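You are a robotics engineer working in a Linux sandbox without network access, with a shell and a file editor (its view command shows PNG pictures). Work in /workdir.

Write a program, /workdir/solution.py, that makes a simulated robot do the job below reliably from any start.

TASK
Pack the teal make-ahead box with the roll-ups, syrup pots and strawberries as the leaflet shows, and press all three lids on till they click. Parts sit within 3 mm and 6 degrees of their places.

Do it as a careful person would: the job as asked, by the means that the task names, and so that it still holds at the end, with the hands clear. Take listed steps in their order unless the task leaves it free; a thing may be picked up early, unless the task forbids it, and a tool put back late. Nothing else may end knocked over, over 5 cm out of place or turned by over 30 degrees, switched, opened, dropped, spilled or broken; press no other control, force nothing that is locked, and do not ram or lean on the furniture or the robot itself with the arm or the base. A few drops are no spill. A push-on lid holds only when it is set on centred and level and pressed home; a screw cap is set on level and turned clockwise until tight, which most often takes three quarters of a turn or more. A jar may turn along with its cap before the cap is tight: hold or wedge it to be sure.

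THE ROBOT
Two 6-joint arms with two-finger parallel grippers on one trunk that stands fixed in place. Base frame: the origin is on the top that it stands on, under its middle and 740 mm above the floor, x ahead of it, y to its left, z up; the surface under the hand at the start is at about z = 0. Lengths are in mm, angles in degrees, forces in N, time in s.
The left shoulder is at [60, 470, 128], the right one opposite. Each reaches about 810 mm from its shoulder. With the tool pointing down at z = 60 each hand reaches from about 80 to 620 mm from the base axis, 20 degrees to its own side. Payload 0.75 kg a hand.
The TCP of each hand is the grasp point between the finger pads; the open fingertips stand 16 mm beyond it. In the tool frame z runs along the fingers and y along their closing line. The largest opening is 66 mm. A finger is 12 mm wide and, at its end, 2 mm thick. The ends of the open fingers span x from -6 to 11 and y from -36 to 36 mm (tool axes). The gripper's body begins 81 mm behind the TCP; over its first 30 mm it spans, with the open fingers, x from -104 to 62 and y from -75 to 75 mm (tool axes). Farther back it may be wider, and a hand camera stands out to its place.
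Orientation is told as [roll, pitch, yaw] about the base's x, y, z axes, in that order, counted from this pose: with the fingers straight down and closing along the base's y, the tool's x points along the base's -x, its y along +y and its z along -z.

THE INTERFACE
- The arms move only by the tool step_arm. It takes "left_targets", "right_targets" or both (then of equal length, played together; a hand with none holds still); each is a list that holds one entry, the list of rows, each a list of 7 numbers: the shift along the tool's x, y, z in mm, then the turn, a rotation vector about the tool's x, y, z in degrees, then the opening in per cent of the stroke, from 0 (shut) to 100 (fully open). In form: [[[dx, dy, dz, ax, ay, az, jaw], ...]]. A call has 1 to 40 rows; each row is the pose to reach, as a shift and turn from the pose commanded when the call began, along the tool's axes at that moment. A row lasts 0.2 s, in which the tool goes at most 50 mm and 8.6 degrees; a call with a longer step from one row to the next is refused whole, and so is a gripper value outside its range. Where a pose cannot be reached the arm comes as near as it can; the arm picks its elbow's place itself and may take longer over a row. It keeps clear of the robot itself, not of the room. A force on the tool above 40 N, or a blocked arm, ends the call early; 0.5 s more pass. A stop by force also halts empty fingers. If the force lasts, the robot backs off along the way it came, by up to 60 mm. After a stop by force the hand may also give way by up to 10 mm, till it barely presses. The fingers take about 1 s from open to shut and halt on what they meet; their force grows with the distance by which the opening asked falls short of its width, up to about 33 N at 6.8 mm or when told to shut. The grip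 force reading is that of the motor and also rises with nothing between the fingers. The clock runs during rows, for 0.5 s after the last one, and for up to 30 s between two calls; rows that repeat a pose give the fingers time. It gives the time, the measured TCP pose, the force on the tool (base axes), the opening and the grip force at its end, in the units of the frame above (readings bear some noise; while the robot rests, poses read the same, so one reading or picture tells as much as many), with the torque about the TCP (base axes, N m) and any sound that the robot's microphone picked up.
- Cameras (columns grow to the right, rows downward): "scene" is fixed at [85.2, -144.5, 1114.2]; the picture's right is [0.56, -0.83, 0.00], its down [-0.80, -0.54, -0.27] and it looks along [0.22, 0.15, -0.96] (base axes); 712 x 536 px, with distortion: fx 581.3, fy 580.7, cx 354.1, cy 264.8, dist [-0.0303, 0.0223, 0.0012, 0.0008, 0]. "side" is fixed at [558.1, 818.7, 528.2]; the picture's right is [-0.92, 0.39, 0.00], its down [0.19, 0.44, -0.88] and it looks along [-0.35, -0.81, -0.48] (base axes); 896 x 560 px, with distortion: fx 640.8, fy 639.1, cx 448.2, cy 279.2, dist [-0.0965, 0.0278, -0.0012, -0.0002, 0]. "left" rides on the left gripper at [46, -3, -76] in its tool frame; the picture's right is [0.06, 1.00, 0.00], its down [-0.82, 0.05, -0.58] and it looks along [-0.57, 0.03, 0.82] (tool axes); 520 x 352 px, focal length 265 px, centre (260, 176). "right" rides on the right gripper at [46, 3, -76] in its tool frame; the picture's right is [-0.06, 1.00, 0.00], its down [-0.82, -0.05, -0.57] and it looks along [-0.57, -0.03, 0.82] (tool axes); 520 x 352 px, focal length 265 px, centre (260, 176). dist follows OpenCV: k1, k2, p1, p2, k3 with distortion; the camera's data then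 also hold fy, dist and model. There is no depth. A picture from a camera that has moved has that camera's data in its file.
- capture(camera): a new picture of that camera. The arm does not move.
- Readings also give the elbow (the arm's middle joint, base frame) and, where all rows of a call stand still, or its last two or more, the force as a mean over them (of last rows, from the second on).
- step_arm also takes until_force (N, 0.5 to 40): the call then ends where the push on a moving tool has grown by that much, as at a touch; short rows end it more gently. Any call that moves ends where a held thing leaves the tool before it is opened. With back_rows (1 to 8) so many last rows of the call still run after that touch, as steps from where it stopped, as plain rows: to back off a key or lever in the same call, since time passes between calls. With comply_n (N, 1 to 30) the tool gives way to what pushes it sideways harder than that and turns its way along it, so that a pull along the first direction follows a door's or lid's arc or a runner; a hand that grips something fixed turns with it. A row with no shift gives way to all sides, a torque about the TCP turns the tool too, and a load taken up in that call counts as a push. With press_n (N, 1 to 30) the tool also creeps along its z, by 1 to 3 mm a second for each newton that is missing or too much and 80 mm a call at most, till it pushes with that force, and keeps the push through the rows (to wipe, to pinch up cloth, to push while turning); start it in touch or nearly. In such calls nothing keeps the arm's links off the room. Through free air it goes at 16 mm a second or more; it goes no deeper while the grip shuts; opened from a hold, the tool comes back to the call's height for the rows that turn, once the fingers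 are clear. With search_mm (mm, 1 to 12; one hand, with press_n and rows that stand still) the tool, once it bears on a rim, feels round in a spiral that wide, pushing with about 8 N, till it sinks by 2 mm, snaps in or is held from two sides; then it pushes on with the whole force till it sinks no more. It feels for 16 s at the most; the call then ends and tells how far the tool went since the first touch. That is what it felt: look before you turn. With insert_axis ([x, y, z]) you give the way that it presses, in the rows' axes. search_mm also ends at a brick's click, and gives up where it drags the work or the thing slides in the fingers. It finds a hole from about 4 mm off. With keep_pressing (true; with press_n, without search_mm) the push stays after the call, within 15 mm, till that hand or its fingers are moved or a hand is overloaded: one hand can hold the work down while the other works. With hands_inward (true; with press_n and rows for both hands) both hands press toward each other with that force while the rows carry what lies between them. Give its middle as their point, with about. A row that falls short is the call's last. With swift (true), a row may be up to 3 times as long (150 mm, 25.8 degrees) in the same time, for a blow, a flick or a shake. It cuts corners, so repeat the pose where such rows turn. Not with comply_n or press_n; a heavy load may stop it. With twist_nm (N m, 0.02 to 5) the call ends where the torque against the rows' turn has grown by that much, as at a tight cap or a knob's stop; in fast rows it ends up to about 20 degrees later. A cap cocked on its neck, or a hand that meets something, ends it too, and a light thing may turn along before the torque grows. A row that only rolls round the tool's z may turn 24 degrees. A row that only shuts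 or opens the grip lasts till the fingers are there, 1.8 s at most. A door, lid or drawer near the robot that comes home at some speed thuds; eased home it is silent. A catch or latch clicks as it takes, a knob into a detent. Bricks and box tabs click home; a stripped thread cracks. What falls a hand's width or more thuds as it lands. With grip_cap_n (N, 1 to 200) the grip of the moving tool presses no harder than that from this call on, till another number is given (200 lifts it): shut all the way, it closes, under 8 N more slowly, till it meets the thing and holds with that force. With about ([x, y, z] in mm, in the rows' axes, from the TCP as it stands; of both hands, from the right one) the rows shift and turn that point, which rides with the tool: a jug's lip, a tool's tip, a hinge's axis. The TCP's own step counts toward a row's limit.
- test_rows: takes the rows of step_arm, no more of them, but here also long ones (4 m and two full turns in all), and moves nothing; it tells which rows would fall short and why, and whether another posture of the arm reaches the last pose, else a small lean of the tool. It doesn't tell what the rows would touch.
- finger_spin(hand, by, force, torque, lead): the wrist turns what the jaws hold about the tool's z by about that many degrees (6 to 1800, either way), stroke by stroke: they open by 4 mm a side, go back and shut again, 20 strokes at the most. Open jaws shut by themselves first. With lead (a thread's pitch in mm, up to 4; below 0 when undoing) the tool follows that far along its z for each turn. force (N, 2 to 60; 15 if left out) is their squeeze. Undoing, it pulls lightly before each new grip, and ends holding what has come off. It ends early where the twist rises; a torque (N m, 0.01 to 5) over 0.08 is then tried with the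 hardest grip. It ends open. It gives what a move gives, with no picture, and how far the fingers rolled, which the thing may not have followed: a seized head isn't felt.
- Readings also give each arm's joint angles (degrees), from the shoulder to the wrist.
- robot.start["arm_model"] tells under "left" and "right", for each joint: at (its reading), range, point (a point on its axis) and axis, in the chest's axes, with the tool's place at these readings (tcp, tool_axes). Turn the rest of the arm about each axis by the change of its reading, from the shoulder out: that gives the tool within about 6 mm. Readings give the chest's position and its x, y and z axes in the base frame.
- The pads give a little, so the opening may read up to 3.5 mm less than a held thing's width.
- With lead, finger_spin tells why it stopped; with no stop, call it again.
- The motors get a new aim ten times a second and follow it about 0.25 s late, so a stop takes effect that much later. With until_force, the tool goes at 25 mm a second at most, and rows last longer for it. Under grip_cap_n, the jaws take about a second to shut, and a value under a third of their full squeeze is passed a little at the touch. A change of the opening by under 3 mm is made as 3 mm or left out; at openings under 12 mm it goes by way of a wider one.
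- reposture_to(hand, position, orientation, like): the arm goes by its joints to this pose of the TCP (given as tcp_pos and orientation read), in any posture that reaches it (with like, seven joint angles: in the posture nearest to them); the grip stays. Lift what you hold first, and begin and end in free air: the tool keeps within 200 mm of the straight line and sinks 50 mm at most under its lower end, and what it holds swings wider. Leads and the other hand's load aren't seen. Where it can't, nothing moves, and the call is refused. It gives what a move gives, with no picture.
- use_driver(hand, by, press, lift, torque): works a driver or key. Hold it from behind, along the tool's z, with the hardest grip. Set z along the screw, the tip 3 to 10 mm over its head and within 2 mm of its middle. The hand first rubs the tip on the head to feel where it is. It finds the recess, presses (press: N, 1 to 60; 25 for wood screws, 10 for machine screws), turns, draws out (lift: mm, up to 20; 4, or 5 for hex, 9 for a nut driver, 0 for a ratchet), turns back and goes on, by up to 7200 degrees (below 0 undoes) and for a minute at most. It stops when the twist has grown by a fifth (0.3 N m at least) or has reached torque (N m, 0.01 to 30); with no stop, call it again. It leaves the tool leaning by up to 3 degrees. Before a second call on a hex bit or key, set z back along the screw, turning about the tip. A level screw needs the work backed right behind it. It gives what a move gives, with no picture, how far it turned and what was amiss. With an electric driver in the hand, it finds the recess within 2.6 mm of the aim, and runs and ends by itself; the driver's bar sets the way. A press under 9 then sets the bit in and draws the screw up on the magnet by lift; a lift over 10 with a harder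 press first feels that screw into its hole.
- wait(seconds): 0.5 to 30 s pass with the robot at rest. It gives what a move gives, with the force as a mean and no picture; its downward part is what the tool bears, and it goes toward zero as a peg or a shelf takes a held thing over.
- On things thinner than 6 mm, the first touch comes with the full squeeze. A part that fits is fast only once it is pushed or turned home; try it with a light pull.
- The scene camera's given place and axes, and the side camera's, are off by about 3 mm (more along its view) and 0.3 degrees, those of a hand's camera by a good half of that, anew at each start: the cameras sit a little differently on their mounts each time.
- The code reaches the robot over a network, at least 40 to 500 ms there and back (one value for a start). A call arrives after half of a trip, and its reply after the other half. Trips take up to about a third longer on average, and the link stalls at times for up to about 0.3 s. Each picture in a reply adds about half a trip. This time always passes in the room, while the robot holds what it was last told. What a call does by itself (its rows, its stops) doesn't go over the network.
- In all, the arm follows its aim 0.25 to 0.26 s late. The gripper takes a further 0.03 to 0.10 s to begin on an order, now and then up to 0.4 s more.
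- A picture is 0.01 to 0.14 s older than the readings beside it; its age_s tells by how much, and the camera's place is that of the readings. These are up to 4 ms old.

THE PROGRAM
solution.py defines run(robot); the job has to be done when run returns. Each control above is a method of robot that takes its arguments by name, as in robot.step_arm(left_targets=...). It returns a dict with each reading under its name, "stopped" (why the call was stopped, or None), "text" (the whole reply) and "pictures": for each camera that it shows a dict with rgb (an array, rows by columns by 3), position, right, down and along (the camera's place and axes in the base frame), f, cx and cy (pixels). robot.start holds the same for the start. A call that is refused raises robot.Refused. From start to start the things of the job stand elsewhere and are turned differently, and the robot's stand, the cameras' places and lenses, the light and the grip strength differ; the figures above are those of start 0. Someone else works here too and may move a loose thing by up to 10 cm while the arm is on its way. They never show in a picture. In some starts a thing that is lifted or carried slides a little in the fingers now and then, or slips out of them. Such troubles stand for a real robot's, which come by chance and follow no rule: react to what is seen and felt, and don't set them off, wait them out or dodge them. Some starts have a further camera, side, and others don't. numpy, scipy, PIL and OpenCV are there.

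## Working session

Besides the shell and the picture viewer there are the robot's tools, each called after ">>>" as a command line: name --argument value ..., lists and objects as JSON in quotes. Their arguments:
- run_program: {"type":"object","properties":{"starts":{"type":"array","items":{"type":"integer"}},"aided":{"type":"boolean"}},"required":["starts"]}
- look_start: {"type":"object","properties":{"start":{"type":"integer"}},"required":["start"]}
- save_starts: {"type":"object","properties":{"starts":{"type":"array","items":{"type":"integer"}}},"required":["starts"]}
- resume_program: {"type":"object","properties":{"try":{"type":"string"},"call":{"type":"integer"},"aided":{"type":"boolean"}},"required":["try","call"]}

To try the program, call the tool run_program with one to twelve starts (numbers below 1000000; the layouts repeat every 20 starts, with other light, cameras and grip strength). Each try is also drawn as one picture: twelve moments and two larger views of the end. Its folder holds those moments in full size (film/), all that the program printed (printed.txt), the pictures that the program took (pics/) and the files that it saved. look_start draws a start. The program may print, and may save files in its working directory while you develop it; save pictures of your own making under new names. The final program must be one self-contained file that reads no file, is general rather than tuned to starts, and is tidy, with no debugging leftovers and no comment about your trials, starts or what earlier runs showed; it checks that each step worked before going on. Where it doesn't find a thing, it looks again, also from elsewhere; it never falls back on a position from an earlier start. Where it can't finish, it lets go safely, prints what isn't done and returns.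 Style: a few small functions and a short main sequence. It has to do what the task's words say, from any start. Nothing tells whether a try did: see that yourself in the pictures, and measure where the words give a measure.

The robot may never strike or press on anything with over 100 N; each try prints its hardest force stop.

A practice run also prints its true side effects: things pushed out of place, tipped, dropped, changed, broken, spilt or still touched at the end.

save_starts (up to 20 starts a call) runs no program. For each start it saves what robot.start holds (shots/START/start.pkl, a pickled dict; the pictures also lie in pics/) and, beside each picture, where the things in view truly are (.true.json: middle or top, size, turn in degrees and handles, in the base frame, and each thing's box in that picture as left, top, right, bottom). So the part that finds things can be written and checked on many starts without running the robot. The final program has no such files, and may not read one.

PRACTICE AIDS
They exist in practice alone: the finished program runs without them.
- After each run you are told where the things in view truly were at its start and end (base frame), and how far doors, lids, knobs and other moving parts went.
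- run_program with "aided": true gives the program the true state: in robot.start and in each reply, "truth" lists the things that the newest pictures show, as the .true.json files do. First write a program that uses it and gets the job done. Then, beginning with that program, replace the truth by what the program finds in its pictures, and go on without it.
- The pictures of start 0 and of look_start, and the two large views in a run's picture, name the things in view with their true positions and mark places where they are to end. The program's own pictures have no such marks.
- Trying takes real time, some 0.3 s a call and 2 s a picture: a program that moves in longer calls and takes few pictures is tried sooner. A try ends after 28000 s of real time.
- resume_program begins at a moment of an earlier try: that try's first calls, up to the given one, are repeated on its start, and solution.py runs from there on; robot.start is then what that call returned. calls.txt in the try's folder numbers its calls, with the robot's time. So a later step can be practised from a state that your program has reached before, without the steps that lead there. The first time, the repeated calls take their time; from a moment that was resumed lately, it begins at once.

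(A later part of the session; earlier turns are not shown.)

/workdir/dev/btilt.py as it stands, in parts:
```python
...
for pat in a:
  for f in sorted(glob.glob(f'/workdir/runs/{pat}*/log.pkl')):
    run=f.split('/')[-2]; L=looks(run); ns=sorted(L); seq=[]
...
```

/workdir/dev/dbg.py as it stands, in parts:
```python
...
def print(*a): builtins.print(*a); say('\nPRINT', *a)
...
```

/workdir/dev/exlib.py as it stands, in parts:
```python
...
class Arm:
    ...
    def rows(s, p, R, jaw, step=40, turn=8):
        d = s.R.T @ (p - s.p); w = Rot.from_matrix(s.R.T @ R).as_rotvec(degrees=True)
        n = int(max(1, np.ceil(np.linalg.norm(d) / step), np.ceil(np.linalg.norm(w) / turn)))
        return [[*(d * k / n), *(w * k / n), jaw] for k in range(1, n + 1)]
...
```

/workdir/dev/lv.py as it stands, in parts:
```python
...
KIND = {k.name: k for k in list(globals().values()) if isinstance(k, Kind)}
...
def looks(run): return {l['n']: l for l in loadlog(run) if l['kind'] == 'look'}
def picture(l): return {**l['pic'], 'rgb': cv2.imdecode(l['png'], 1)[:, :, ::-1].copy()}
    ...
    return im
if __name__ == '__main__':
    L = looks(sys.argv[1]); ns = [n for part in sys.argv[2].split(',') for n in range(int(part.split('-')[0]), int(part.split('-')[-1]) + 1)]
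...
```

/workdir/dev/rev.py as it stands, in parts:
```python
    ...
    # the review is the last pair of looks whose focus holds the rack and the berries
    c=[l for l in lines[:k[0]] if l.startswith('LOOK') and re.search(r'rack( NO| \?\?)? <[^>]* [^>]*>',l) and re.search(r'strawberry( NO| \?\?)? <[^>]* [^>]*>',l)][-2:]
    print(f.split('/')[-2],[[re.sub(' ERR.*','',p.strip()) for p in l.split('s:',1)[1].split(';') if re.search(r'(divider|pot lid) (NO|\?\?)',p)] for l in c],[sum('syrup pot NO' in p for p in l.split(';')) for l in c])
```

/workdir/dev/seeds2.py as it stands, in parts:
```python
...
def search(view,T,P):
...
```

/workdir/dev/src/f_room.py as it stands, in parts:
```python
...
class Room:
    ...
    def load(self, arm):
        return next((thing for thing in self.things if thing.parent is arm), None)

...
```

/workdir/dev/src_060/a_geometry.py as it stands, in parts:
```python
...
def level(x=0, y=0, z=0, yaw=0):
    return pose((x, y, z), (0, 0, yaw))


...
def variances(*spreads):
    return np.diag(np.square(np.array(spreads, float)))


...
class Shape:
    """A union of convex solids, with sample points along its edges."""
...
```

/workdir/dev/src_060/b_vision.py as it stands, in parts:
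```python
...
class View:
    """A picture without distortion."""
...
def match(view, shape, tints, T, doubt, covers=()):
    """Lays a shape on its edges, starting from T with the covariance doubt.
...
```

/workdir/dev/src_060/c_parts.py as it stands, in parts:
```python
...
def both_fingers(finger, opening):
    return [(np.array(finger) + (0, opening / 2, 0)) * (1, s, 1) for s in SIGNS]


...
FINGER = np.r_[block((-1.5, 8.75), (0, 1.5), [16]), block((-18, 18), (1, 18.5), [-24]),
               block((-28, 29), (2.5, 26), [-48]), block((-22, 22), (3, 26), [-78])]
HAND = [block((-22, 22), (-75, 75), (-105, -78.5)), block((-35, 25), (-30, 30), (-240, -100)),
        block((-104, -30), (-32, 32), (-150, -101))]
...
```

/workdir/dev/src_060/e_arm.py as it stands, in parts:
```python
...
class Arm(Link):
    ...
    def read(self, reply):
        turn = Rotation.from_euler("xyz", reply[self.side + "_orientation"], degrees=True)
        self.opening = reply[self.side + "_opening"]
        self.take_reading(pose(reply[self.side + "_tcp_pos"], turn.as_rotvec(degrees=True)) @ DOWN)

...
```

```bash
cd /workdir && sed -n 1,170p runs/063_start13/trace.txt | cut -c1-230
```

```text
  #1 t=3 l (249.3 488.3 251.9 | 129.8 tilt 0.9) o66.1 F[1.3, 0.2, 0.2] g0.1    miss [-0.7 -1.7  1.9]
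  #2 t=4 l (249.2 488.4 251.8 | 129.8 tilt 0.9) o66.1 F[2.1, -0.4, -0.3] g0.1   
  #4 t=8 r (249.1 -491.7 250.4 | -130.2 tilt 0.9) o66.1 F[2.0, -1.3, 0.4] g0.1    miss [-0.9 -1.7  0.4]
  #5 t=9 r (248.9 -491.7 250.3 | -130.2 tilt 0.9) o66.1 F[1.8, 0.1, 0.8] g0.1   
LOOK 1 #7 scene 19.4s: SOUGHT tray (369.0 -318.9 0.0 | 89.8 tilt 0.0); SOUGHT tray (371.8 296.7 0.0 | 89.7 tilt 0.0); SOUGHT box (277.7 -4.4 0.0 | 164.3 tilt 0.0); SOUGHT box lid (416.5 -315.0 4.3 | 89.7 tilt 0.0); SOUGHT rack (41
  #8 t=33 l (166.4 52.8 190.5 | 154.5 tilt 19.3) o66.1 F[0.0, 3.5, -1.3] g0.2    miss [1.5 0.6 1.6]
LOOK 2 #9 left 0s: CAL <True 0.92/0.87/1 0.92/0.87/1 0.92/0.87/1>
  #10 t=37 l (298.5 204.5 190.9 | 84.7 tilt 32.0) o66.1 F[1.2, -1.2, 0.0] g0.0    miss [-0.5  1.7  0. ]
LOOK 3 #11 left 0s: CAL <True 0.87/0.84/4 0.86/0.84/1 0.87/0.84/4>
  #12 t=39 l (319.7 201.2 190.0 | 78.5 tilt 31.9) o66.1 F[-1.9, 1.7, 0.1] g0.0    miss [ 0.1  1.1 -0.9]
LOOK 4 #13 left 0s: CAL <True 0.86/0.84/1 0.86/0.84/0 0.86/0.84/1>
  #14 t=41 l (312.2 116.7 190.0 | 74.7 tilt 19.2) o66.1 F[-1.8, 1.7, -1.8] g0.1    miss [ 0.2 -0.8  1.1]
LOOK 5 #15 left 0s: CAL <True 0.64/0.68/1 0.65/0.70/0 0.64/0.68/1>
  #16 t=44 l (311.8 402.6 207.8 | 72.2 tilt 7.1) o66.1 F[3.0, -0.2, 1.2] g0.0    miss [1.1 0.9 0.2]
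LOOK 6 #17 left 0.6s: box ERR(4.5 0.2 -0.1|1.0); box lid d[-1.2 -6.1  0.   0.  -0.   1.3] ERR(7.1 0.1 -0.2|1.0); rack d[ 5.1  2.4  0.1 -0.1  0.   0.8]; roll-up d[-1.   3.4  0.6  0.   0.   1.1] ERR(3.2 -0.1 -1.3|0.8); roll-up d[0.3
  #18 t=48 l (250.4 490.0 249.2 | 129.7 tilt 0.1) o66.1 F[0.2, -0.1, -1.5] g0.2    miss [ 0.4  0.  -0.8]
  #19 t=52 r (311.2 -121.4 191.2 | -74.2 tilt 19.1) o66.1 F[-1.9, -1.9, -0.9] g0.1    miss [-0.4  1.9  2.2]
LOOK 7 #20 right 0s: CAL <True 0.87/0.75/5 0.87/0.76/3 0.87/0.75/5>
  #21 t=56 r (104.9 -128.4 192.7 | -144.8 tilt 32.1) o66.1 F[0.8, 1.7, 0.0] g0.0    miss [-0.2 -0.5  1.6]
LOOK 8 #22 right 0s: CAL <True 0.87/0.74/6 0.85/0.75/1 0.87/0.74/6>
  #23 t=58 r (93.6 -109.7 191.5 | -150.6 tilt 32.2) o66.1 F[0.8, -2.4, -1.0] g0.0    miss [-1.4 -0.7  0.5]
LOOK 9 #24 right 0s: CAL <True 0.83/0.71/1 0.84/0.76/1 0.83/0.71/1>
  #25 t=60 r (162.8 -61.9 190.2 | -154.8 tilt 18.9) o66.1 F[-1.3, -2.0, -0.6] g0.0    miss [ 0.7 -0.2  1.3]
LOOK 10 #26 right 0s: CAL <True 0.69/0.70/5 0.84/0.73/1 0.69/0.70/5>
  #27 t=64 r (306.7 -410.0 207.4 | -73.2 tilt 7.1) o66.1 F[1.8, 0.6, 0.4] g0.0    miss [-0.9  0.1 -0.1]
LOOK 11 #28 right 0.6s: box ?? <0.85/0.77/21>; box lid d[ 1.6  2.7 -0.  -0.   0.  -0.8]; rack NO <0.32/0.28/4>; roll-up ?? <0.41/0.37/0>; roll-up NO <0.26/0.27/0>; roll-up d[ 0.  -1.4  0.3  0.  -0.   2. ] ERR(5.6 -2.6 -1.9|3.4); p
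  #29 t=68 r (249.6 -489.9 250.2 | -130.2 tilt 0.4) o66.1 F[0.8, 0.2, -0.6] g0.3    miss [-0.4  0.1  0.2]
  #30 t=72 r (200.9 -223.8 212.3 | 139.0 tilt 7.0) o66.1 F[-1.0, -0.8, -0.7] g0.1    miss [-0.3  0.4  0.3]
LOOK 12 #31 right 0.4s: pot lid ERR(-0.4 -3.7 0.6|0.0); short divider ERR(-0.3 -10.5 0.4|0.0); long divider <0.63/0.62/2 0.62/0.62/0> ERR(-0.3 -30.3 0.4|-0.1)
  #32 t=77 r (249.3 -490.1 250.0 | -129.9 tilt 0.0) o66.1 F[1.6, 0.5, 1.9] g0.0    miss [-0.7 -0.1  0. ]
  #33 t=82 l (261.6 -67.4 163.7 | 84.6 tilt 27.0) o66.1 F[-2.1, 3.2, -1.0] g0.1    miss [-0.  -0.9  0.2]
LOOK 13 #34 left 0.3s: pot lid ERR(-0.5 -3.7 0.7|0.0); long divider ERR(-0.3 -30.1 0.3|-0.0); short divider <0.98/0.96/1 0.98/0.96/1> d[ 7.7 -0.  -0.  -0.   0.  -0. ]
-- fill box
-- approach box right
  #35 t=85 l (268.0 195.2 210.8 | 70.0 tilt 32.0) o66.1 F[1.5, -1.5, 0.7] g0.0    miss [-0.6  0.8 -0.1]
  #36 t=88 r (231.2 -88.0 157.0 | 164.4 tilt 0.2) o66.1 F[-1.4, -1.6, -0.6] g0.1    miss [ 1.3  0.4 -0.4]
LOOK 14 #37 right 0.3s: box <0.99/0.96/0 0.99/0.95/0>; box lid ERR(0.8 -3.1 -0.3|-0.0)
  #38 t=90 r (265.2 -97.8 98.0 | 164.5 tilt 0.3) o66.1 F[-0.1, -0.3, 1.3] g0.0    miss [ 1.6 -0.1  2. ]
LOOK 15 #39 right 0.2s: box <1.00/0.96/0 1.00/0.96/0>
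CHECK box False offset [ 76.34   0.39 105.49] tries 0 rel [   5.1   76.2   -0.4   -0.     0.4 -105.5]
-- grasp box right
  #40 t=92 r (263.9 -97.8 97.0 | 164.4 tilt 0.2) o18.5 F[-0.5, 0.3, 1.9] g0.1   
  #41 t=94 r (263.7 -97.6 78.0 | 164.5 tilt 0.4) o18.5 F[0.8, 0.2, 1.0] g0.1 {'until_force': 15}   miss [0.6 0.3 0.6]
LOOK 16 #42 right 0.2s: box <1.00/0.94/0 1.00/0.95/0>
  #43 t=96 r (262.3 -98.4 46.0 | 164.5 tilt 0.0) o18.5 F[1.4, -0.1, 0.0] g0.1 {'until_force': 15}   miss [-0.7 -0.5  0.4]
  #44 t=98 r (261.6 -98.3 44.8 | 164.4 tilt 0.2) o3.6 F[-0.6, -1.8, 2.1] g30.6 {'grip_cap_n': 200}  
  #45 t=100 r (260.3 -100.2 64.3 | 164.4 tilt 1.3) o3.6 F[-0.3, 1.0, -5.2] g29.8    miss [-1.3 -1.9 -5.5]
LOOK 17 #46 right 0.3s: box <0.92/0.88/2 0.92/0.88/0> d[-0.5  0.4 -1.2  0.3  0.6  0.1] ERR(0.2 -3.5 0.4|-0.4)
-- insert box right
-- carry box right
  #47 t=103 r (258.5 -101.5 146.9 | 164.3 tilt 2.4) o3.6 F[0.9, 0.7, -4.8] g30.4    miss [-1.2 -1.1 -5.3]
  #48 t=107 r (286.1 14.8 142.8 | -90.0 tilt 1.7) o3.6 F[-1.7, -4.9, -4.6] g30.0    miss [-0.4 -0.9 -3.2]
LOOK 18 #49 right 0.2s: box <0.79/0.75/1 0.79/0.75/0> ERR(-0.2 -4.8 0.3|0.1)
LOOK 19 #50 left 0.4s: box <0.88/0.82/9 0.88/0.82/1> d[-0.   0.3 -1.6  0.7 -0.7 -0.2] ERR(0.1 -4.8 -1.2|-0.1)
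  #51 t=112 r (285.5 15.7 69.6 | -89.9 tilt 1.2) o3.8 F[-0.1, -0.4, -2.3] g29.4    miss [-1.   0.2 -0.5]
  #52 t=113 r (286.2 15.8 59.4 | -89.9 tilt 1.3) o3.8 F[-0.6, -0.3, -1.9] g30.0    miss [-0.4  0.2 -0.7]
LOOK 20 #53 right 0.2s: box <0.91/0.84/0 0.92/0.84/0> ERR(-0.4 -3.2 -0.6|0.0)
LOOK 21 #54 left 0.4s: box <0.96/0.84/1 0.95/0.84/0> ERR(0.6 -3.3 -0.7|0.0)
  #55 t=115 r (286.0 15.3 57.8 | -90.0 tilt 1.4) o3.8 F[0.0, 1.0, -3.0] g29.9    miss [-0.6 -0.2 -0.3] OFF [ 0.7 12.3  0.2]
  #56 t=116 r (286.5 16.2 50.4 | -89.9 tilt 1.4) o3.8 F[0.1, 0.3, -1.9] g29.8    miss [-0.1  0.7 -0.2]
LOOK 22 #57 right 0.2s: box <0.92/0.85/0 0.93/0.85/0> ERR(0.1 -3.4 -0.9|0.0)
LOOK 23 #58 left 0.4s: box <0.92/0.82/1 0.92/0.83/0> ERR(0.2 -3.6 -1.0|0.0); pot lid d[ 0.2  1.7  0.   0.  -0.  -0. ] ERR(-0.6 -4.5 0.3|0.0) OFF [0.4 4.3 0.2]
  #59 t=118 r (286.7 15.8 45.6 | -89.8 tilt 1.3) o3.6 F[0.1, 0.5, -0.6] g30.1    miss [0.1 0.3 0.5] OFF [ 0.3 -0.2  0.3]
-- let_go box right
  #60 t=119 r (286.8 16.1 45.1 | -89.9 tilt 1.3) o18.5 F[0.6, 1.7, 0.7] g0.1   
  #61 t=121 r (286.4 15.8 57.7 | -89.9 tilt 1.6) o18.5 F[0.7, 0.1, -1.4] g0.0    miss [-0.6 -0.4 -0.4]
  #62 t=123 r (287.0 16.7 95.6 | -90.0 tilt 1.5) o18.5 F[-0.1, 1.2, -1.9] g0.1    miss [-0.4  0.3 -0.4]
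-- approach box left
  #63 t=126 r (269.2 -193.3 211.8 | -70.0 tilt 32.1) o66.1 F[1.1, 1.8, 0.3] g0.1    miss [0.3 0.6 0.6]
  #64 t=131 l (164.2 114.1 157.3 | -180.0 tilt 0.2) o66.1 F[-0.7, 1.8, -1.5] g0.0    miss [1.  0.3 0.3]
LOOK 24 #65 left 0.4s: box <0.99/0.96/1 0.99/0.96/1>; roll-up d[ 1.3  0.1  1.  -0.  -0.  -0. ]; roll-up d[ 1.5  0.9  1.7  0.  -0.   0.1]; roll-up d[ 2.3  2.2  2.2  0.  -0.  -1.9]; strawberry d[ 1.2 -0.8 -0.2 -0.  -0.   7.3]
  #66 t=133 l (198.7 113.7 96.6 | -180.0 tilt 0.3) o66.1 F[0.6, -0.4, 1.4] g0.0    miss [ 1.1 -0.2  0.6]
LOOK 25 #67 left 0.3s: box <1.00/0.99/0 1.00/0.99/0>
CHECK box True offset [ 0.8  -0.04  0.28] tries 1 rel [-0.7  0.4 -0.1  0.   0.   0.3]
-- fill long divider
-- approach long divider right
  #68 t=140 l (268.5 186.6 210.5 | 69.8 tilt 32.0) o66.1 F[2.2, -2.3, 0.9] g0.2    miss [-0.6 -0.4 -0.4]
  #69 t=142 r (281.6 -323.0 152.2 | -90.3 tilt 0.3) o66.1 F[1.3, 0.7, 0.1] g0.0    miss [-0.1 -0.3  0.8]
LOOK 26 #70 right 0.3s: box lid ERR(-0.2 -4.1 -0.4|-0.1); pot lid d[-1.4  1.9  0.1  0.   0.   0. ] ERR(-2.5 -3.2 0.4|0.0); long divider <0.69/0.69/1 0.70/0.70/0> ERR(-1.0 -30.8 0.3|-0.2)
  #71 t=144 r (281.6 -288.9 96.4 | -90.2 tilt 0.3) o66.1 F[0.1, -0.1, 1.7] g0.1    miss [-0.4 -1.2  0.4]
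LOOK 27 #72 right 0.2s: box lid ERR(-0.1 -4.2 -0.4|-0.1); long divider <0.73/0.72/0 0.74/0.74/0> ERR(-0.9 -30.5 0.3|-0.2)
CHECK long divider False offset [286.47   0.41  89.68] tries 0 rel [  86.  -283.2    0.3    0.     0.1   89.7]
-- grasp long divider right
  #73 t=146 r (280.8 -288.7 94.3 | -90.2 tilt 0.2) o28.1 F[-1.0, -1.9, -0.3] g0.1   
  #74 t=148 r (281.7 -287.1 72.1 | -90.0 tilt 0.1) o28.1 F[1.0, -0.4, 1.3] g0.0 {'until_force': 15}   miss [-0.4  0.4  0.7]
LOOK 28 #75 right 0.2s: box lid ERR(-0.2 -4.1 -0.4|-0.1); long divider <0.73/0.73/0 0.73/0.73/0> ERR(-0.9 -30.3 0.4|-0.2)
  #76 t=150 r (282.1 -287.6 46.0 | -90.2 tilt 0.2) o28.1 F[0.2, 0.6, 1.3] g0.1 {'until_force': 15}   miss [ 0.  -0.2 -0.4]
  #77 t=152 r (282.0 -287.4 45.8 | -90.2 tilt 0.2) o2.9 F[0.0, -0.2, 4.9] g30.1 {'grip_cap_n': 200}  
  #78 t=154 r (282.0 -287.6 69.4 | -90.2 tilt 0.5) o2.9 F[0.8, 0.0, -2.7] g30.1    miss [ 0.  -0.2 -1.4]
LOOK 29 #79 right 0.1s: box lid ERR(-0.1 -4.1 -0.4|-0.1); long divider <0.70/0.71/0 0.67/0.67/0> ERR(-0.9 -30.5 1.0|-0.2)
-- insert long divider right
-- carry long divider right
  #80 t=156 r (281.6 -288.4 140.6 | -90.3 tilt 0.9) o2.9 F[0.4, 1.3, -1.7] g30.0    miss [-0.6 -0.9 -1.1]
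  #81 t=161 r (191.6 -7.4 141.4 | 0.1 tilt 0.2) o2.9 F[-1.1, -2.4, -1.4] g30.2    miss [-0.9  0.2  0. ]
LOOK 30 #82 right 0.3s: box <0.98/0.87/2 0.98/0.88/0>; long divider <0.68/0.69/0 0.68/0.69/0> ERR(24.8 -2.7 2.8|0.1)
LOOK 31 #83 left 0.5s: box <0.92/0.82/1 0.92/0.81/1>; pot lid ERR(-1.7 -4.2 0.6|0.0); long divider ?? <0.46/0.46/15 0.52/0.50/2 0.51/0.49/0>
  #84 t=165 r (193.8 -6.7 100.4 | 0.3 tilt 0.6) o2.9 F[0.8, 0.1, 4.5] g30.2    miss [1.5 0.7 2.6]
  #85 t=166 r (194.8 -7.0 89.3 | 0.0 tilt 0.7) o2.9 F[1.6, -0.5, 4.0] g29.4    miss [2.5 0.4 1.5]
LOOK 32 #86 right 0.2s: box <1.00/0.76/1 1.00/0.78/0>; long divider <0.63/0.64/1 0.68/0.69/1> ERR(26.5 -2.4 -1.9|-0.0)
LOOK 33 #87 left 0.5s: box <0.86/0.83/1 0.86/0.83/0>; pot lid ERR(-1.7 -4.3 0.6|0.0); short divider ERR(-1.0 -3.1 0.4|-0.2); long divider NO <0.23/0.23/5 0.60/0.56/4 0.61/0.56/1>
  #88 t=168 r (195.0 -7.5 87.2 | -0.3 tilt 0.9) o2.9 F[1.6, 0.4, 3.5] g30.2    miss [ 2.8 -0.1  1.3] OFF [ 1.4 41.9  0.5]
  #89 t=170 r (195.0 -8.4 79.3 | -0.5 tilt 1.0) o2.9 F[1.2, -0.3, 4.0] g30.3    miss [ 2.8 -1.1  0.9]
LOOK 34 #90 right 0.2s: box <0.81/0.81/1 0.81/0.81/0>; long divider <0.62/0.62/1 0.68/0.69/2> ERR(26.9 -2.6 -5.2|-0.6)
LOOK 35 #91 left 0.4s: box <0.82/0.79/1 0.82/0.80/0>; pot lid ERR(-1.8 -4.3 0.6|0.0); short divider ERR(-1.0 -3.2 0.4|-0.2); long divider <0.06/0.07/0 0.64/0.60/19> d[  4.   -0.1   0.7  -0.  -11.    0.1] ERR(22.9 -2.7 -4.5|-0.5)
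  #92 t=174 r (184.6 -6.7 79.3 | -0.0 tilt 12.1) o2.9 F[1.5, 1.2, 0.6] g29.5    miss [-3.6  0.4  2. ]
LOOK 36 #93 right 0.2s: box <0.76/0.80/0 0.76/0.80/0>; long divider <0.77/0.77/1 0.81/0.80/1> ERR(29.3 -3.3 -5.2|-0.3)
LOOK 37 #94 left 0.4s: box <0.87/0.83/1 0.87/0.83/0>; pot lid ERR(-1.9 -4.3 0.6|0.0); short divider ERR(-1.0 -3.3 0.4|-0.2); long divider NO <0.07/0.09/0 0.36/0.35/10 0.59/0.56/3> OFF [ 1.9 35.2  0.4]
  #95 t=177 r (185.2 -6.3 71.2 | 0.2 tilt 12.3) o2.9 F[0.0, 0.6, 4.3] g30.2    miss [-2.3  0.9  1. ] OFF [ 1.5 27.1  0.1]
  #96 t=178 r (187.9 -7.1 64.0 | 0.1 tilt 12.2) o2.9 F[0.5, 0.6, 4.3] g30.1    miss [0.3 0.1 0.9] OFF [ 0.2 20.   0.2]
  #97 t=180 r (188.6 -6.4 63.0 | 0.3 tilt 12.6) o2.9 F[-0.4, -2.2, 15.0] g30.3    miss [1.  0.8 6.8]
  #98 t=183 r (188.9 -6.7 62.8 | -0.2 tilt 12.9) o2.9 F[0.3, -1.6, 11.1] g29.9    miss [1.3 0.5 6.7]
LOOK 38 #99 right 0.2s: box <1.00/0.89/1 1.00/0.89/0>; long divider <0.58/0.59/0 0.62/0.62/1> ERR(28.9 -2.3 -10.7|-0.3)
LOOK 39 #100 left 0.4s: box <0.80/0.78/1 0.81/0.79/0>; pot lid ERR(-1.9 -4.3 0.5|0.0); short divider ERR(-1.1 -3.4 0.4|-0.2); long divider <0.04/0.07/0 0.27/0.28/2 0.68/0.63/9> d[ 10.    0.1   1.9   0.2 -21.9   0.2] ERR(18.9 -2.5 
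  #101 t=185 r (195.9 -5.8 65.2 | -2.3 tilt 31.8) o3.1 F[3.6, 0.1, 13.6] g29.3   ["right hand out of reach, approached as far as the arm can: row 4 (row 4: the arm would meet the robot's body; short by 4.0 mm and 4.0 degrees)"] mi
LOOK 40 #102 right 0.2s: box <0.87/0.88/0 0.87/0.88/0>; long divider <0.66/0.66/0 0.70/0.71/1> ERR(32.4 -2.7 -4.3|-1.3)
LOOK 41 #103 left 0.4s: box <0.79/0.76/1 0.79/0.76/1>; pot lid ERR(-2.0 -4.3 0.5|0.0); short divider ERR(-1.1 -3.4 0.4|-0.2); long divider <0.23/0.25/2 0.30/0.31/2 0.70/0.64/7> d[ 14.1   0.   -4.7   0.  -18.    0.2] ERR(18.1 -2.4 
  #105 t=198 r (280.4 -282.7 65.0 | -86.4 tilt 52.5) o2.9 F[-0.4, -0.1, 0.7] g30.4    miss [-2.  -2.9 -4.7]
  #106 t=200 r (280.1 -282.7 57.2 | -84.2 tilt 53.1) o2.9 F[-0.5, 1.4, 5.1] g29.5  stopped in row 6 (right hand): the force on the tool passed its limit at 40 N (the readings are from after the stop); the commanded pose is now the
PRINT Setback: stopped in row 6 (right hand): the force on the tool passed its limit at 40 N (the readings are from after the stop); the commanded pose is now the measured one

-- recover
  #107 t=201 r (279.5 -282.7 57.9 | -84.5 tilt 53.2) o2.9 F[0.3, 0.3, 1.1] g29.7   
  #108 t=203 r (286.9 -232.1 105.1 | -87.1 tilt 52.9) o2.9 F[-2.0, -2.2, -1.0] g30.2   
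  #109 t=204 r (286.9 -232.0 105.2 | -87.1 tilt 52.9) o2.9 F[-1.7, -2.0, -0.4] g30.4   
-- insert long divider right
-- carry long divider right
  #110 t=206 r (285.9 -231.8 134.5 | -85.3 tilt 54.3) o2.9 F[1.0, 0.1, -1.6] g29.8    miss [-1.   0.3 -6.6]
  #111 t=210 r (204.3 -6.7 131.3 | 178.7 tilt 53.4) o2.9 F[0.1, -0.2, -0.7] g29.7    miss [-1.1  1.  -9.1]
LOOK 42 #112 right 0.2s: box <0.40/0.41/5 1.00/0.99/4> d[-5.6  1.8 -0.   0.   0.   2.8] ERR(-0.4 -4.1 -0.2|-0.2); pot lid ERR(-2.2 -3.7 0.5|0.0); long divider <0.72/0.72/0 0.74/0.74/0> ERR(-28.9 -5.6 2.5|0.2)
LOOK 43 #113 left 0.5s: box <0.83/0.77/2 0.84/0.77/0> ERR(-0.3 -3.5 -0.2|-0.3); long divider ?? <0.48/0.44/3 0.50/0.45/0 0.50/0.46/0>
  #114 t=220 r (281.3 -280.2 71.6 | -89.5 tilt 52.1) o2.9 F[1.4, -0.3, 0.4] g30.1    miss [-1.3 -0.3  2. ]
  #115 t=222 r (280.2 -280.3 56.8 | -89.5 tilt 52.7) o2.9 F[-3.6, 0.3, 24.9] g29.8    miss [-2.3 -0.4 12.2]
-- let_go long divider right
  #116 t=223 r (280.7 -280.4 46.8 | -89.6 tilt 52.4) o27.9 F[1.0, 0.1, 1.9] g0.0   
  #117 t=225 r (279.7 -270.9 56.4 | -89.7 tilt 52.3) o27.9 F[-1.3, -2.2, 0.2] g0.1    miss [-1.1 -0.8  1.7]
  #118 t=227 r (283.8 -237.7 89.1 | -90.7 tilt 53.1) o27.9 F[-1.6, -7.1, 0.5] g0.1    miss [ 3.3 -6.9  1.7]
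PRINT Setback: the long divider has tipped in the fingers

-- recover
  #119 t=229 r (288.5 -184.1 135.7 | -93.2 tilt 52.8) o27.9 F[0.5, -8.0, 0.6] g0.1   
-- approach long divider right
  #120 t=232 r (280.1 -319.0 144.3 | -89.0 tilt 1.5) o65.9 F[1.9, 2.0, 1.4] g0.1    miss [-0.   3.9 -7.1]
  #121 t=233 r (279.7 -321.8 151.2 | -89.5 tilt 0.2) o65.9 F[2.0, 0.5, 0.1] g0.1    miss [-0.5  1.2 -0.2]
LOOK 44 #122 right 0.3s: box NO <0.09/0.13/1>; box lid ERR(-3.2 -6.0 -0.5|-0.5); pot lid ERR(-5.4 -3.6 0.5|0.0); short divider ERR(-3.7 -4.1 0.4|-0.4); long divider <0.74/0.76/6 0.75/0.76/2> d[ 0.1 -1.6 -0.1 -0.7  0.   0.3] ERR(-1
  #123 t=235 r (279.8 -287.0 97.1 | -89.3 tilt 0.4) o65.9 F[0.7, -0.2, 1.0] g0.0    miss [-1.8  0.8  1.1]
LOOK 45 #124 right 0.2s: box NO <0.07/0.08/0>; box lid ERR(-3.2 -6.3 -0.6|-0.5); short divider ERR(-3.7 -4.3 0.4|-0.4); long divider <0.62/0.63/1 0.61/0.62/1> ERR(-1.4 -33.7 -6.4|-0.6)
CHECK long divider False offset [295.32   0.76  87.96] tries 2 rel [  73.8 -293.     0.6   -0.7   -0.7   88. ] TRUE in box (319.6 -11.7 11.0 | -18.0 tilt 0.0) 6
-- grasp long divider right
  #125 t=237 r (279.2 -287.1 95.2 | -89.2 tilt 0.1) o27.9 F[-0.7, -1.1, 0.0] g0.1   
  #126 t=238 r (281.0 -287.2 71.8 | -89.5 tilt 0.1) o27.9 F[0.0, 0.3, 1.3] g0.1 {'until_force': 15}   miss [-0.6  0.4  0.1]
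LOOK 46 #127 right 0.2s: box NO <0.06/0.06/0>; box lid ERR(-3.3 -6.4 -0.6|-0.5); long divider <0.58/0.59/2 0.57/0.58/1> ERR(-1.4 -33.6 -6.2|-0.5)
  #128 t=240 r (281.8 -287.1 47.4 | -89.5 tilt 0.2) o27.9 F[0.3, -0.2, 0.3] g0.1 {'until_force': 15}   miss [0.2 0.4 0.6]
  #129 t=242 r (280.1 -287.1 45.5 | -89.7 tilt 0.5) o2.9 F[-2.7, -0.4, 0.5] g29.6 {'grip_cap_n': 200}  
  #130 t=244 r (280.4 -287.6 70.1 | -90.0 tilt 0.5) o2.9 F[0.9, -0.5, -2.4] g29.8    miss [ 0.2 -0.5 -0.4]
LOOK 47 #131 right 0.1s: box lid ERR(-3.3 -6.4 -0.6|-0.5); long divider <0.60/0.61/0 0.62/0.63/0> ERR(-3.6 -34.4 -4.8|-0.1)
-- insert long divider right
-- carry long divider right
  #132 t=246 r (280.4 -287.9 139.8 | -90.1 tilt 0.6) o2.9 F[-0.6, 0.5, -1.6] g30.2    miss [-0.2 -0.2 -1. ]
  #133 t=252 r (191.2 -1.7 139.9 | 2.7 tilt 0.3) o2.9 F[-1.3, -2.0, -1.4] g29.8    miss [-0.5 -0.4 -0.8]
LOOK 48 #134 right 0.3s: box NO <0.05/0.09/0 0.05/0.10/1>; long divider <0.61/0.63/0 0.69/0.69/2> ERR(26.7 -2.3 -4.8|-0.5)
LOOK 49 #135 left 0.5s: box NO <0.09/0.14/0 0.09/0.16/1>; pot lid ERR(-5.4 -5.1 0.5|0.0); long divider NO <0.20/0.20/2 0.44/0.42/3 0.44/0.42/1>
PRINT Setback: the box is not where it was

-- recover
  #136 t=254 r (191.3 -1.5 140.0 | 2.7 tilt 0.2) o2.9 F[0.1, -2.6, -0.6] g30.7   
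  #137 t=255 r (191.3 -1.4 140.0 | 2.7 tilt 0.2) o2.9 F[-0.7, -3.1, -0.3] g29.7   
LOOK 50 #138 left 1.7s: pot lid ERR(-5.4 -5.1 0.5|0.0); long divider NO <0.19/0.20/2>; box ERR(-1.9 -3.5 -0.0|-0.6); SOUGHT box (188.1 45.5 -0.0 | -71.6 tilt 0.1)
CHECK box False offset [45.98  0.11 18.44] tries 1 rel [-45.5  -6.9  -0.    0.    0.   18.4]
-- fill box
```

```bash
cd /workdir && python3 dev/lv.py 063_start13 12,13,26,27 2 1.6; grep "LOOK 1 \|LOOK 6 \|LOOK 11 " runs/063_start13/trace.txt | tr ';' '\n' | grep divider
```

```text
 SOUGHT long divider (285.1 -259.4 4.3 | 89.8 tilt 0.0)
 SOUGHT short divider (245.2 -223.6 4.3 | 90.0 tilt 0.0)
 long divider d[-0.5 -0.5 -0.  -0.   0.  -1.8]
 short divider d[-3.4 -3.5  0.   0.  -0.   0.3] ERR(5.6 -1.7 0.3|0.3)
 long divider d[-30.2  -1.1  -0.    0.   -0.    2.5] ERR(-0.8 -30.8 0.2|-0.0)
 short divider d[-7.2  4.8  0.   0.  -0.   0.2] ERR(-1.2 -9.5 0.3|0.2)Traceback (most recent call last):
  File "/workdir/dev/lv.py", line 31, in <module>
    L = looks(sys.argv[1]); ns = [n for part in sys.argv[2].split(',') for n in range(int(part.split('-')[0]), int(part.split('-')[-1]) + 1)]
  File "/workdir/dev/lv.py", line 8, in looks
    def looks(run): return {l['n']: l for l in loadlog(run) if l['kind'] == 'look'}
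                                               ~~~~~~~^^^^^
  File "/workdir/dev/lv.py", line 7, in loadlog
    def loadlog(run): return pickle.load(open(glob.glob(f'/workdir/runs/{run}*/log.pkl')[0], 'rb'))
                                              ~~~~~~~~~~~~~~~~~~~~~~~~~~~~~~~~~~~~~~~~~~^^^
IndexError: list index out of range
```

View /workdir/w/s.png

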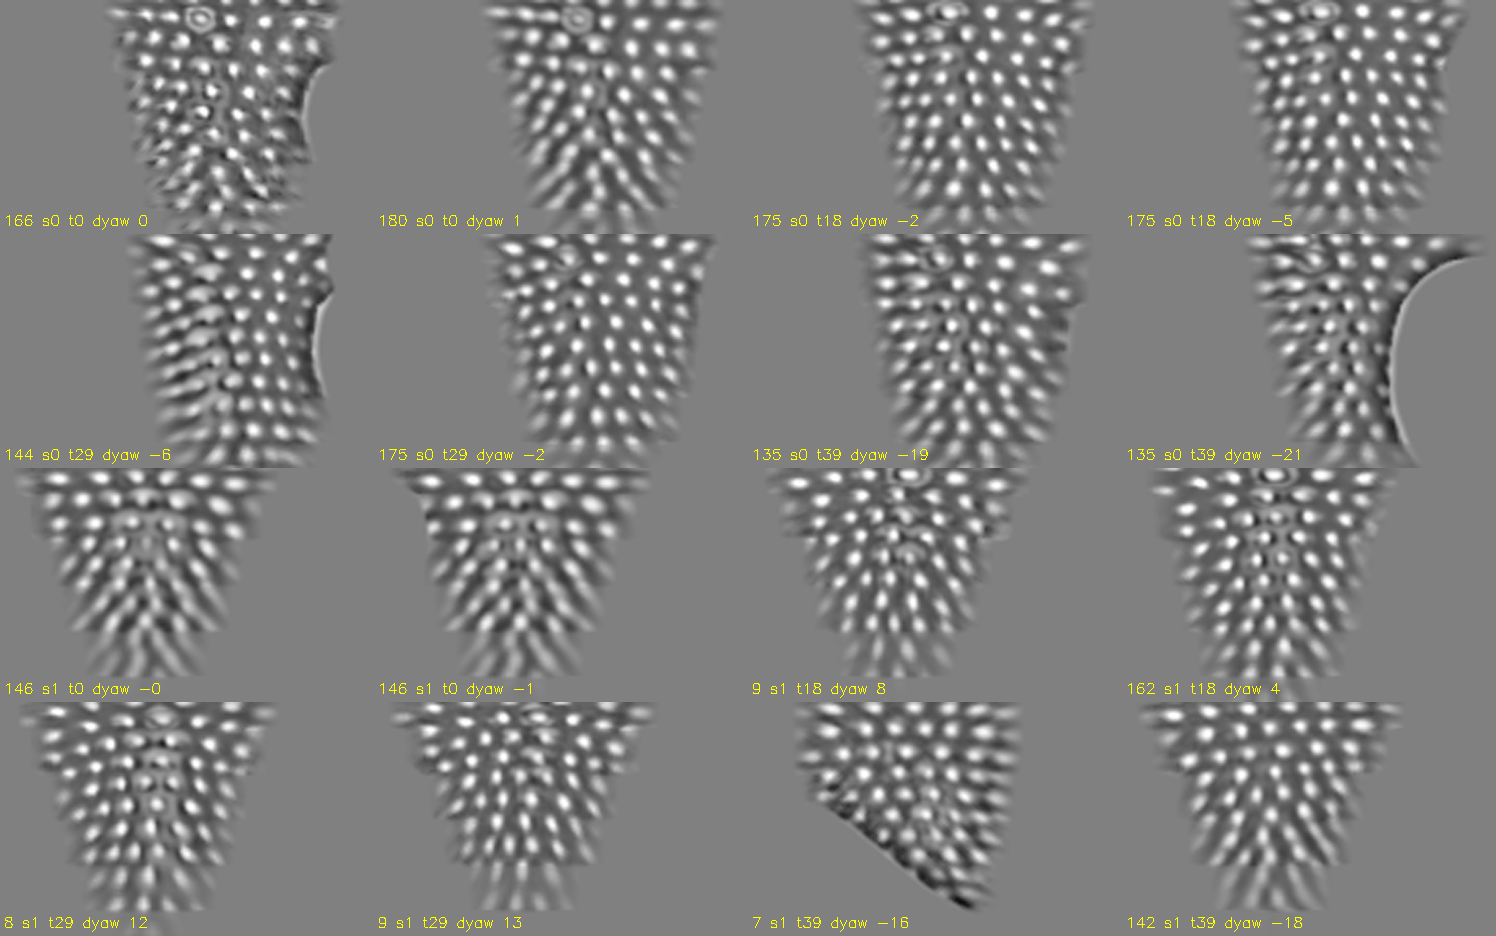

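```bash
cd /workdir && ls runs/063_start13/pics | head -40; python3 - <<'E'
import cv2, numpy as np, glob
fs=[glob.glob(f'/workdir/runs/063_start13/pics/{n:03d}_*.png')[0] for n in (28,31,34,70,82,83)]
ims=[cv2.resize(cv2.imread(f)[::-1,::-1],None,fx=1.4,fy=1.4) for f in fs]
cv2.imwrite('/workdir/w/s.png',np.vstack([np.hstack(ims[i:i+2]) for i in (0,2,4)]))
E
```

```text
000_left.json
000_left.png
000_right.json
000_right.png
000_scene.json
000_scene.png
000_side.json
000_side.png
003_left.json
003_left.png
007_right.json
007_right.png
008_scene.json
008_scene.png
011_left.json
011_left.png
013_left.json
013_left.png
016_left.json
016_left.png
018_left.json
018_left.png
021_left.json
021_left.png
025_right.json
025_right.png
027_right.json
027_right.png
030_right.json
030_right.png
032_right.json
032_right.png
035_right.json
035_right.png
039_right.json
039_right.png
043_left.json
043_left.png
047_right.json
047_right.pngTraceback (most recent call last):
  File "<stdin>", line 2, in <module>
IndexError: list index out of range
```

```bash
cd /workdir && python3 - <<'E'
import cv2, numpy as np, glob
al=[f for f in sorted(glob.glob('/workdir/runs/063_start13/pics/*.png')) if '/000_' not in f][2:]
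fs=[al[n-1] for n in (11,12,13,26,30,31)]; print(fs)
ims=[cv2.resize(cv2.imread(f)[::-1,::-1],None,fx=1.4,fy=1.4) for f in fs]
cv2.imwrite('/workdir/w/s.png',np.vstack([np.hstack(ims[i:i+2]) for i in (0,2,4)]))
E
```

```text
['/workdir/runs/063_start13/pics/035_right.png', '/workdir/runs/063_start13/pics/039_right.png', '/workdir/runs/063_start13/pics/043_left.png', '/workdir/runs/063_start13/pics/088_right.png', '/workdir/runs/063_start13/pics/102_right.png', '/workdir/runs/063_start13/pics/103_left.png']
```

View /workdir/w/s.png

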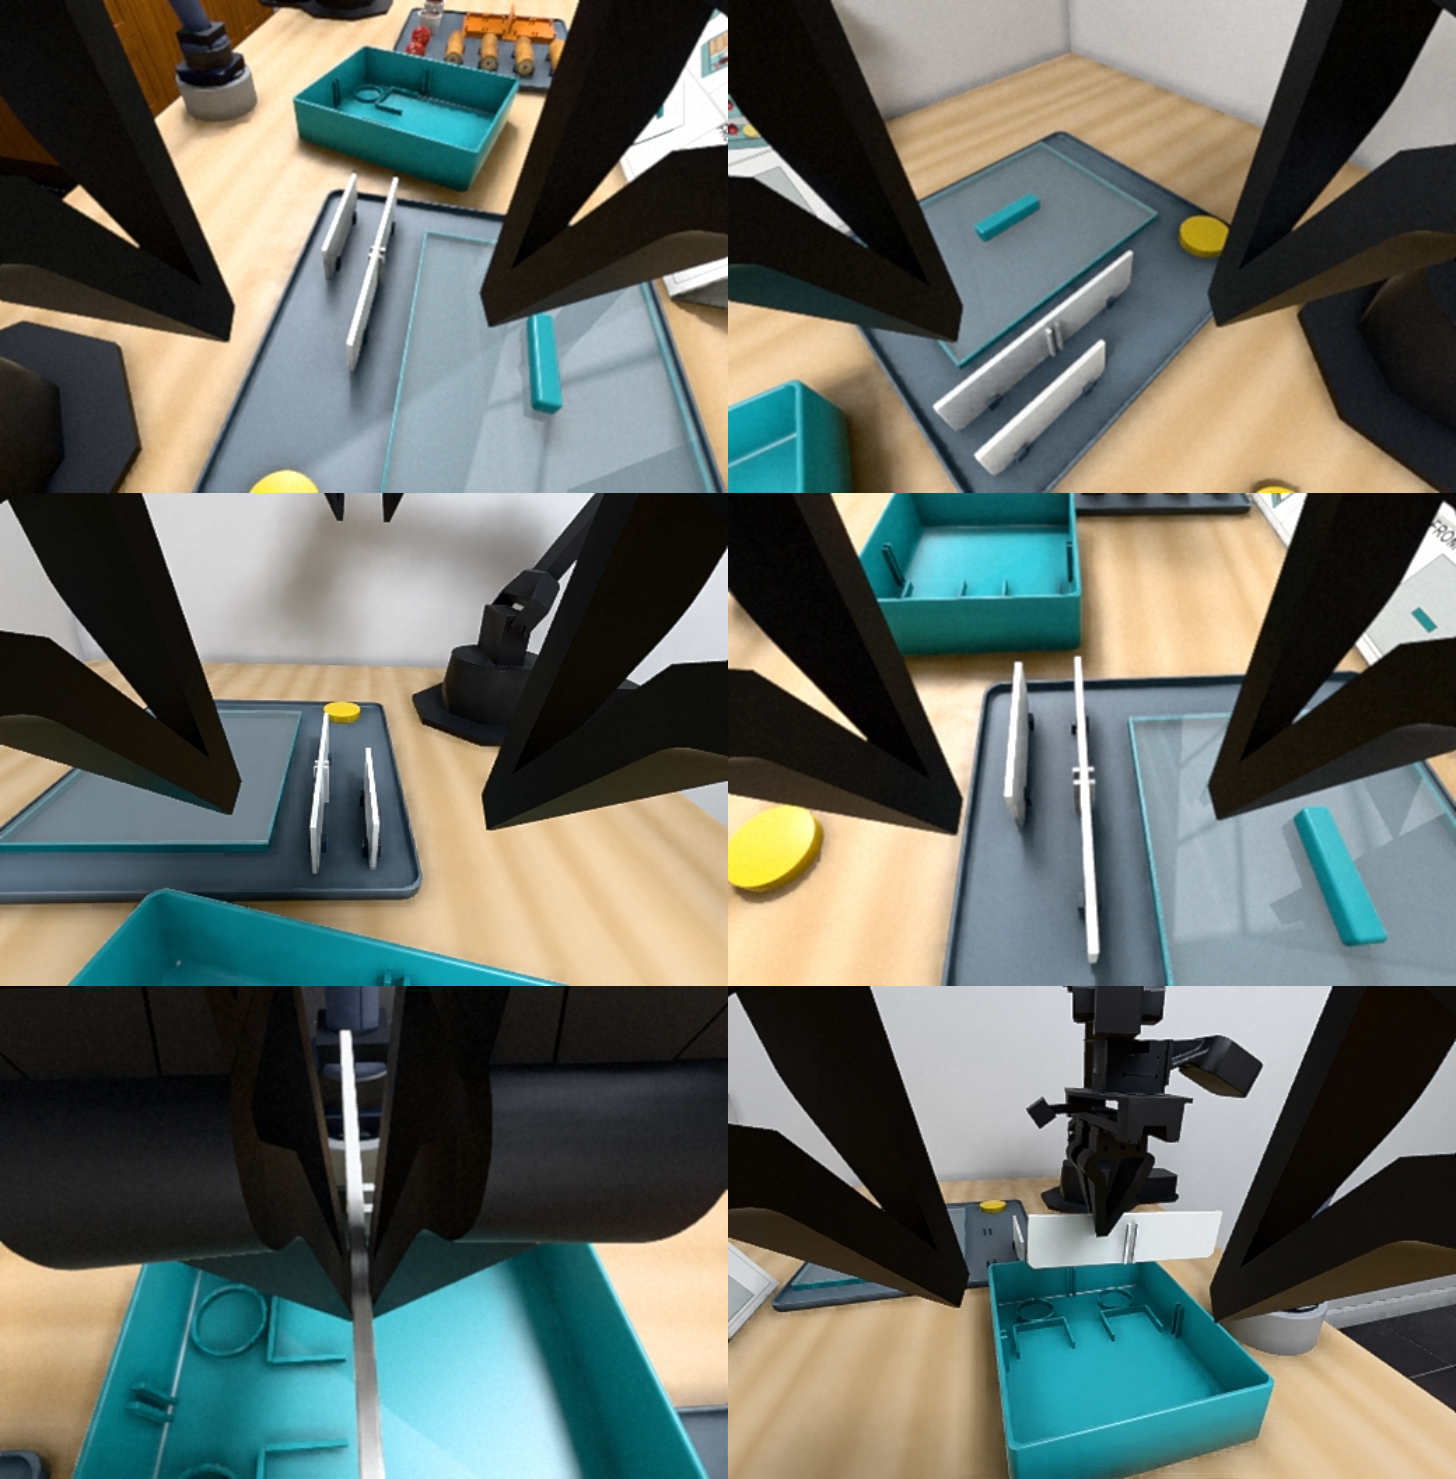

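```bash
cd /workdir && cat > dev/slidetest.py <<'E'
import sys; pats=sys.argv[1:]; sys.argv=['x']
exec(open('/workdir/dev/lv.py').read().split("if __name__")[0])
import re, collections
SL = (-39, -26, -13, 13, 26, 39); rows = []
rnd = np.random.default_rng(0)
for pat in pats:
  for f in sorted(glob.glob(f'/workdir/runs/{pat}*/log.pkl')):
    run = f.split('/')[-2]; L = looks(run); tr = open(f.replace('log.pkl', 'trace.txt')).read()
    for m in re.finditer(r'^LOOK (\d+) #\d+ (left|right)[^\n]*', tr, re.M):
        for name in ('long divider', 'short divider'):
            if not re.search(name + r'( NO| \?\?)? <[^>]* [^>]*>', m.group(0)): continue
            l = L[int(m.group(1))]; k = [t[0] for t in l['things']].index(name) if name in [t[0] for t in l['things']] else None
            if k is None: continue
            _, P, held, ok = l['things'][k]; box = [t[1] for t in l['things'] if t[0] == 'box']
            inbox = not held and box and (abs((inv(box[0]) @ P)[:2, 3]) < (115, 93)).all()
            if inbox: continue
            v = View(picture(l)); back = inv(l['cam'])
            cov = [(KIND[n].body, back @ T, .7) for j, (n, T, *_) in enumerate(l['things']) if j != k] + [(Shape(both_fingers(FINGER, a[1]) + HAND, 100), back @ a[0], 1.) for a in l['arms'].values()]
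            kind = KIND[name]; D = variances(1, .8, .8, .4, .4, .4)
            def sc(x, d):
                fit = match(v, kind.shape, kind.tints, back @ P @ level(x), d, cov)
                return (fit.score, (inv(back @ P) @ fit.pose)[0, 3], fit.length) if fit else (0, x, 0)
            for off in (0, rnd.choice([-1, 1]) * rnd.uniform(12, 42)):
                s0 = sc(off, D); S = [sc(off + x, D + variances(6, 0, 0, 0, 0, 0)) for x in (0, *SL)]
                b = max(S)
                rows.append((run, l['n'], name[:5], 'own' if held == l['name'] else 'other' if held else 'free', off, s0[0], S[0][0], b[0], b[1], s0[2], b[2]))
pickle.dump(rows, open(f'/workdir/w/slide_{pats[0]}.pkl', 'wb')); print(len(rows))
E
(time python3 dev/slidetest.py 062 &  python3 dev/slidetest.py 058; wait) 2>&1 | tail -5; cat > dev/slidesum.py <<'E'
import pickle, glob, numpy as np
R = sum((pickle.load(open(f, 'rb')) for f in glob.glob('/workdir/w/slide_*.pkl')), [])
for name in ('long ', 'short'):
  for how in ('free', 'own', 'other'):
    Z = np.array([r[4:] for r in R if r[2] == name and r[3] == how and r[4] == 0]); O = np.array([r[4:] for r in R if r[2] == name and r[3] == how and r[4] != 0])
    print(name, how, len(Z), 'right score pct', np.percentile(Z[:, 1], [2, 10, 50]).round(2), 'wrong score pct', np.percentile(O[:, 1], [50, 90, 98]).round(2))
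    for lo, up in ((.7, .1), (.7, .15), (.75, .12), (.75, .15)):
        go = lambda A: (A[:, 3] > np.maximum(lo, A[:, 1] + up))
        print('    ', lo, up, 'false', (go(Z) & (abs(Z[:, 4]) > 4)).sum(), 'fixed', (go(O) & (abs(O[:, 4]) < 4)).sum(), 'wrongly', (go(O) & (abs(O[:, 4]) >= 4)).sum())
for r in R:
    if r[4] == 0 and r[7] > max(.7, r[5] + .1) and abs(r[8]) > 4: print(r[:4], np.round(r[4:], 2))
E
python3 dev/slidesum.py
```

```text
540

real	3m51.027s
user	3m46.944s
sys	0m0.516s
long  free 100 right score pct [0.63 0.68 0.83] wrong score pct [0.64 0.81 0.87]
     0.7 0.1 false 7 fixed 52 wrongly 30
     0.7 0.15 false 6 fixed 43 wrongly 20
     0.75 0.12 false 7 fixed 43 wrongly 27
     0.75 0.15 false 6 fixed 41 wrongly 19
long  own 101 right score pct [0.58 0.7  0.87] wrong score pct [0.64 0.75 0.82]
     0.7 0.1 false 2 fixed 60 wrongly 25
     0.7 0.15 false 2 fixed 53 wrongly 17
     0.75 0.12 false 2 fixed 55 wrongly 21
     0.75 0.15 false 2 fixed 52 wrongly 17
long  other 76 right score pct [0.42 0.82 0.88] wrong score pct [0.55 0.6  0.62]
     0.7 0.1 false 0 fixed 74 wrongly 0
     0.7 0.15 false 0 fixed 74 wrongly 0
     0.75 0.12 false 0 fixed 72 wrongly 0
     0.75 0.15 false 0 fixed 72 wrongly 0
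short free 96 right score pct [0.78 0.85 0.94] wrong score pct [0.72 0.97 0.98]
     0.7 0.1 false 0 fixed 65 wrongly 4
     0.7 0.15 false 0 fixed 54 wrongly 2
     0.75 0.12 false 0 fixed 60 wrongly 2
     0.75 0.15 false 0 fixed 54 wrongly 2
short own 97 right score pct [0.49 0.58 0.75] wrong score pct [0.54 0.75 0.91]
     0.7 0.1 false 0 fixed 38 wrongly 18
     0.7 0.15 false 0 fixed 37 wrongly 12
     0.75 0.12 false 0 fixed 29 wrongly 16
     0.75 0.15 false 0 fixed 29 wrongly 12
short other 73 right score pct [0.76 0.83 0.9 ] wrong score pct [0.43 0.52 0.58]
     0.7 0.1 false 0 fixed 73 wrongly 0
     0.7 0.15 false 0 fixed 73 wrongly 0
     0.75 0.12 false 0 fixed 72 wrongly 0
     0.75 0.15 false 0 fixed 72 wrongly 0
('058_start179', 27, 'long ', 'free') [  0.     0.76   0.79   0.93 -10.54 478.94 446.29]
('058_start179', 28, 'long ', 'free') [  0.     0.71   0.74   0.84 -10.54 454.21 437.37]
('058_start179', 34, 'long ', 'free') [  0.     0.76   0.75   0.95 -16.19 510.23 469.02]
('058_start179', 35, 'long ', 'free') [  0.     0.7    0.7    0.96 -16.49 516.57 335.23]
('058_start179', 36, 'long ', 'free') [  0.     0.66   0.75   0.93 -16.66 396.78 358.15]
('058_start179', 38, 'long ', 'own') [  0.     0.66   0.76   0.88 -16.9  228.57 276.26]
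('062_start203', 29, 'long ', 'free') [  0.     0.75   0.83   0.92 -11.17 488.14 458.1 ]
('062_start203', 30, 'long ', 'free') [  0.     0.63   0.63   0.81 -11.23 405.38 393.76]
('062_start203', 32, 'long ', 'own') [  0.     0.77   0.78   0.95 -10.63 502.78 523.44]
```

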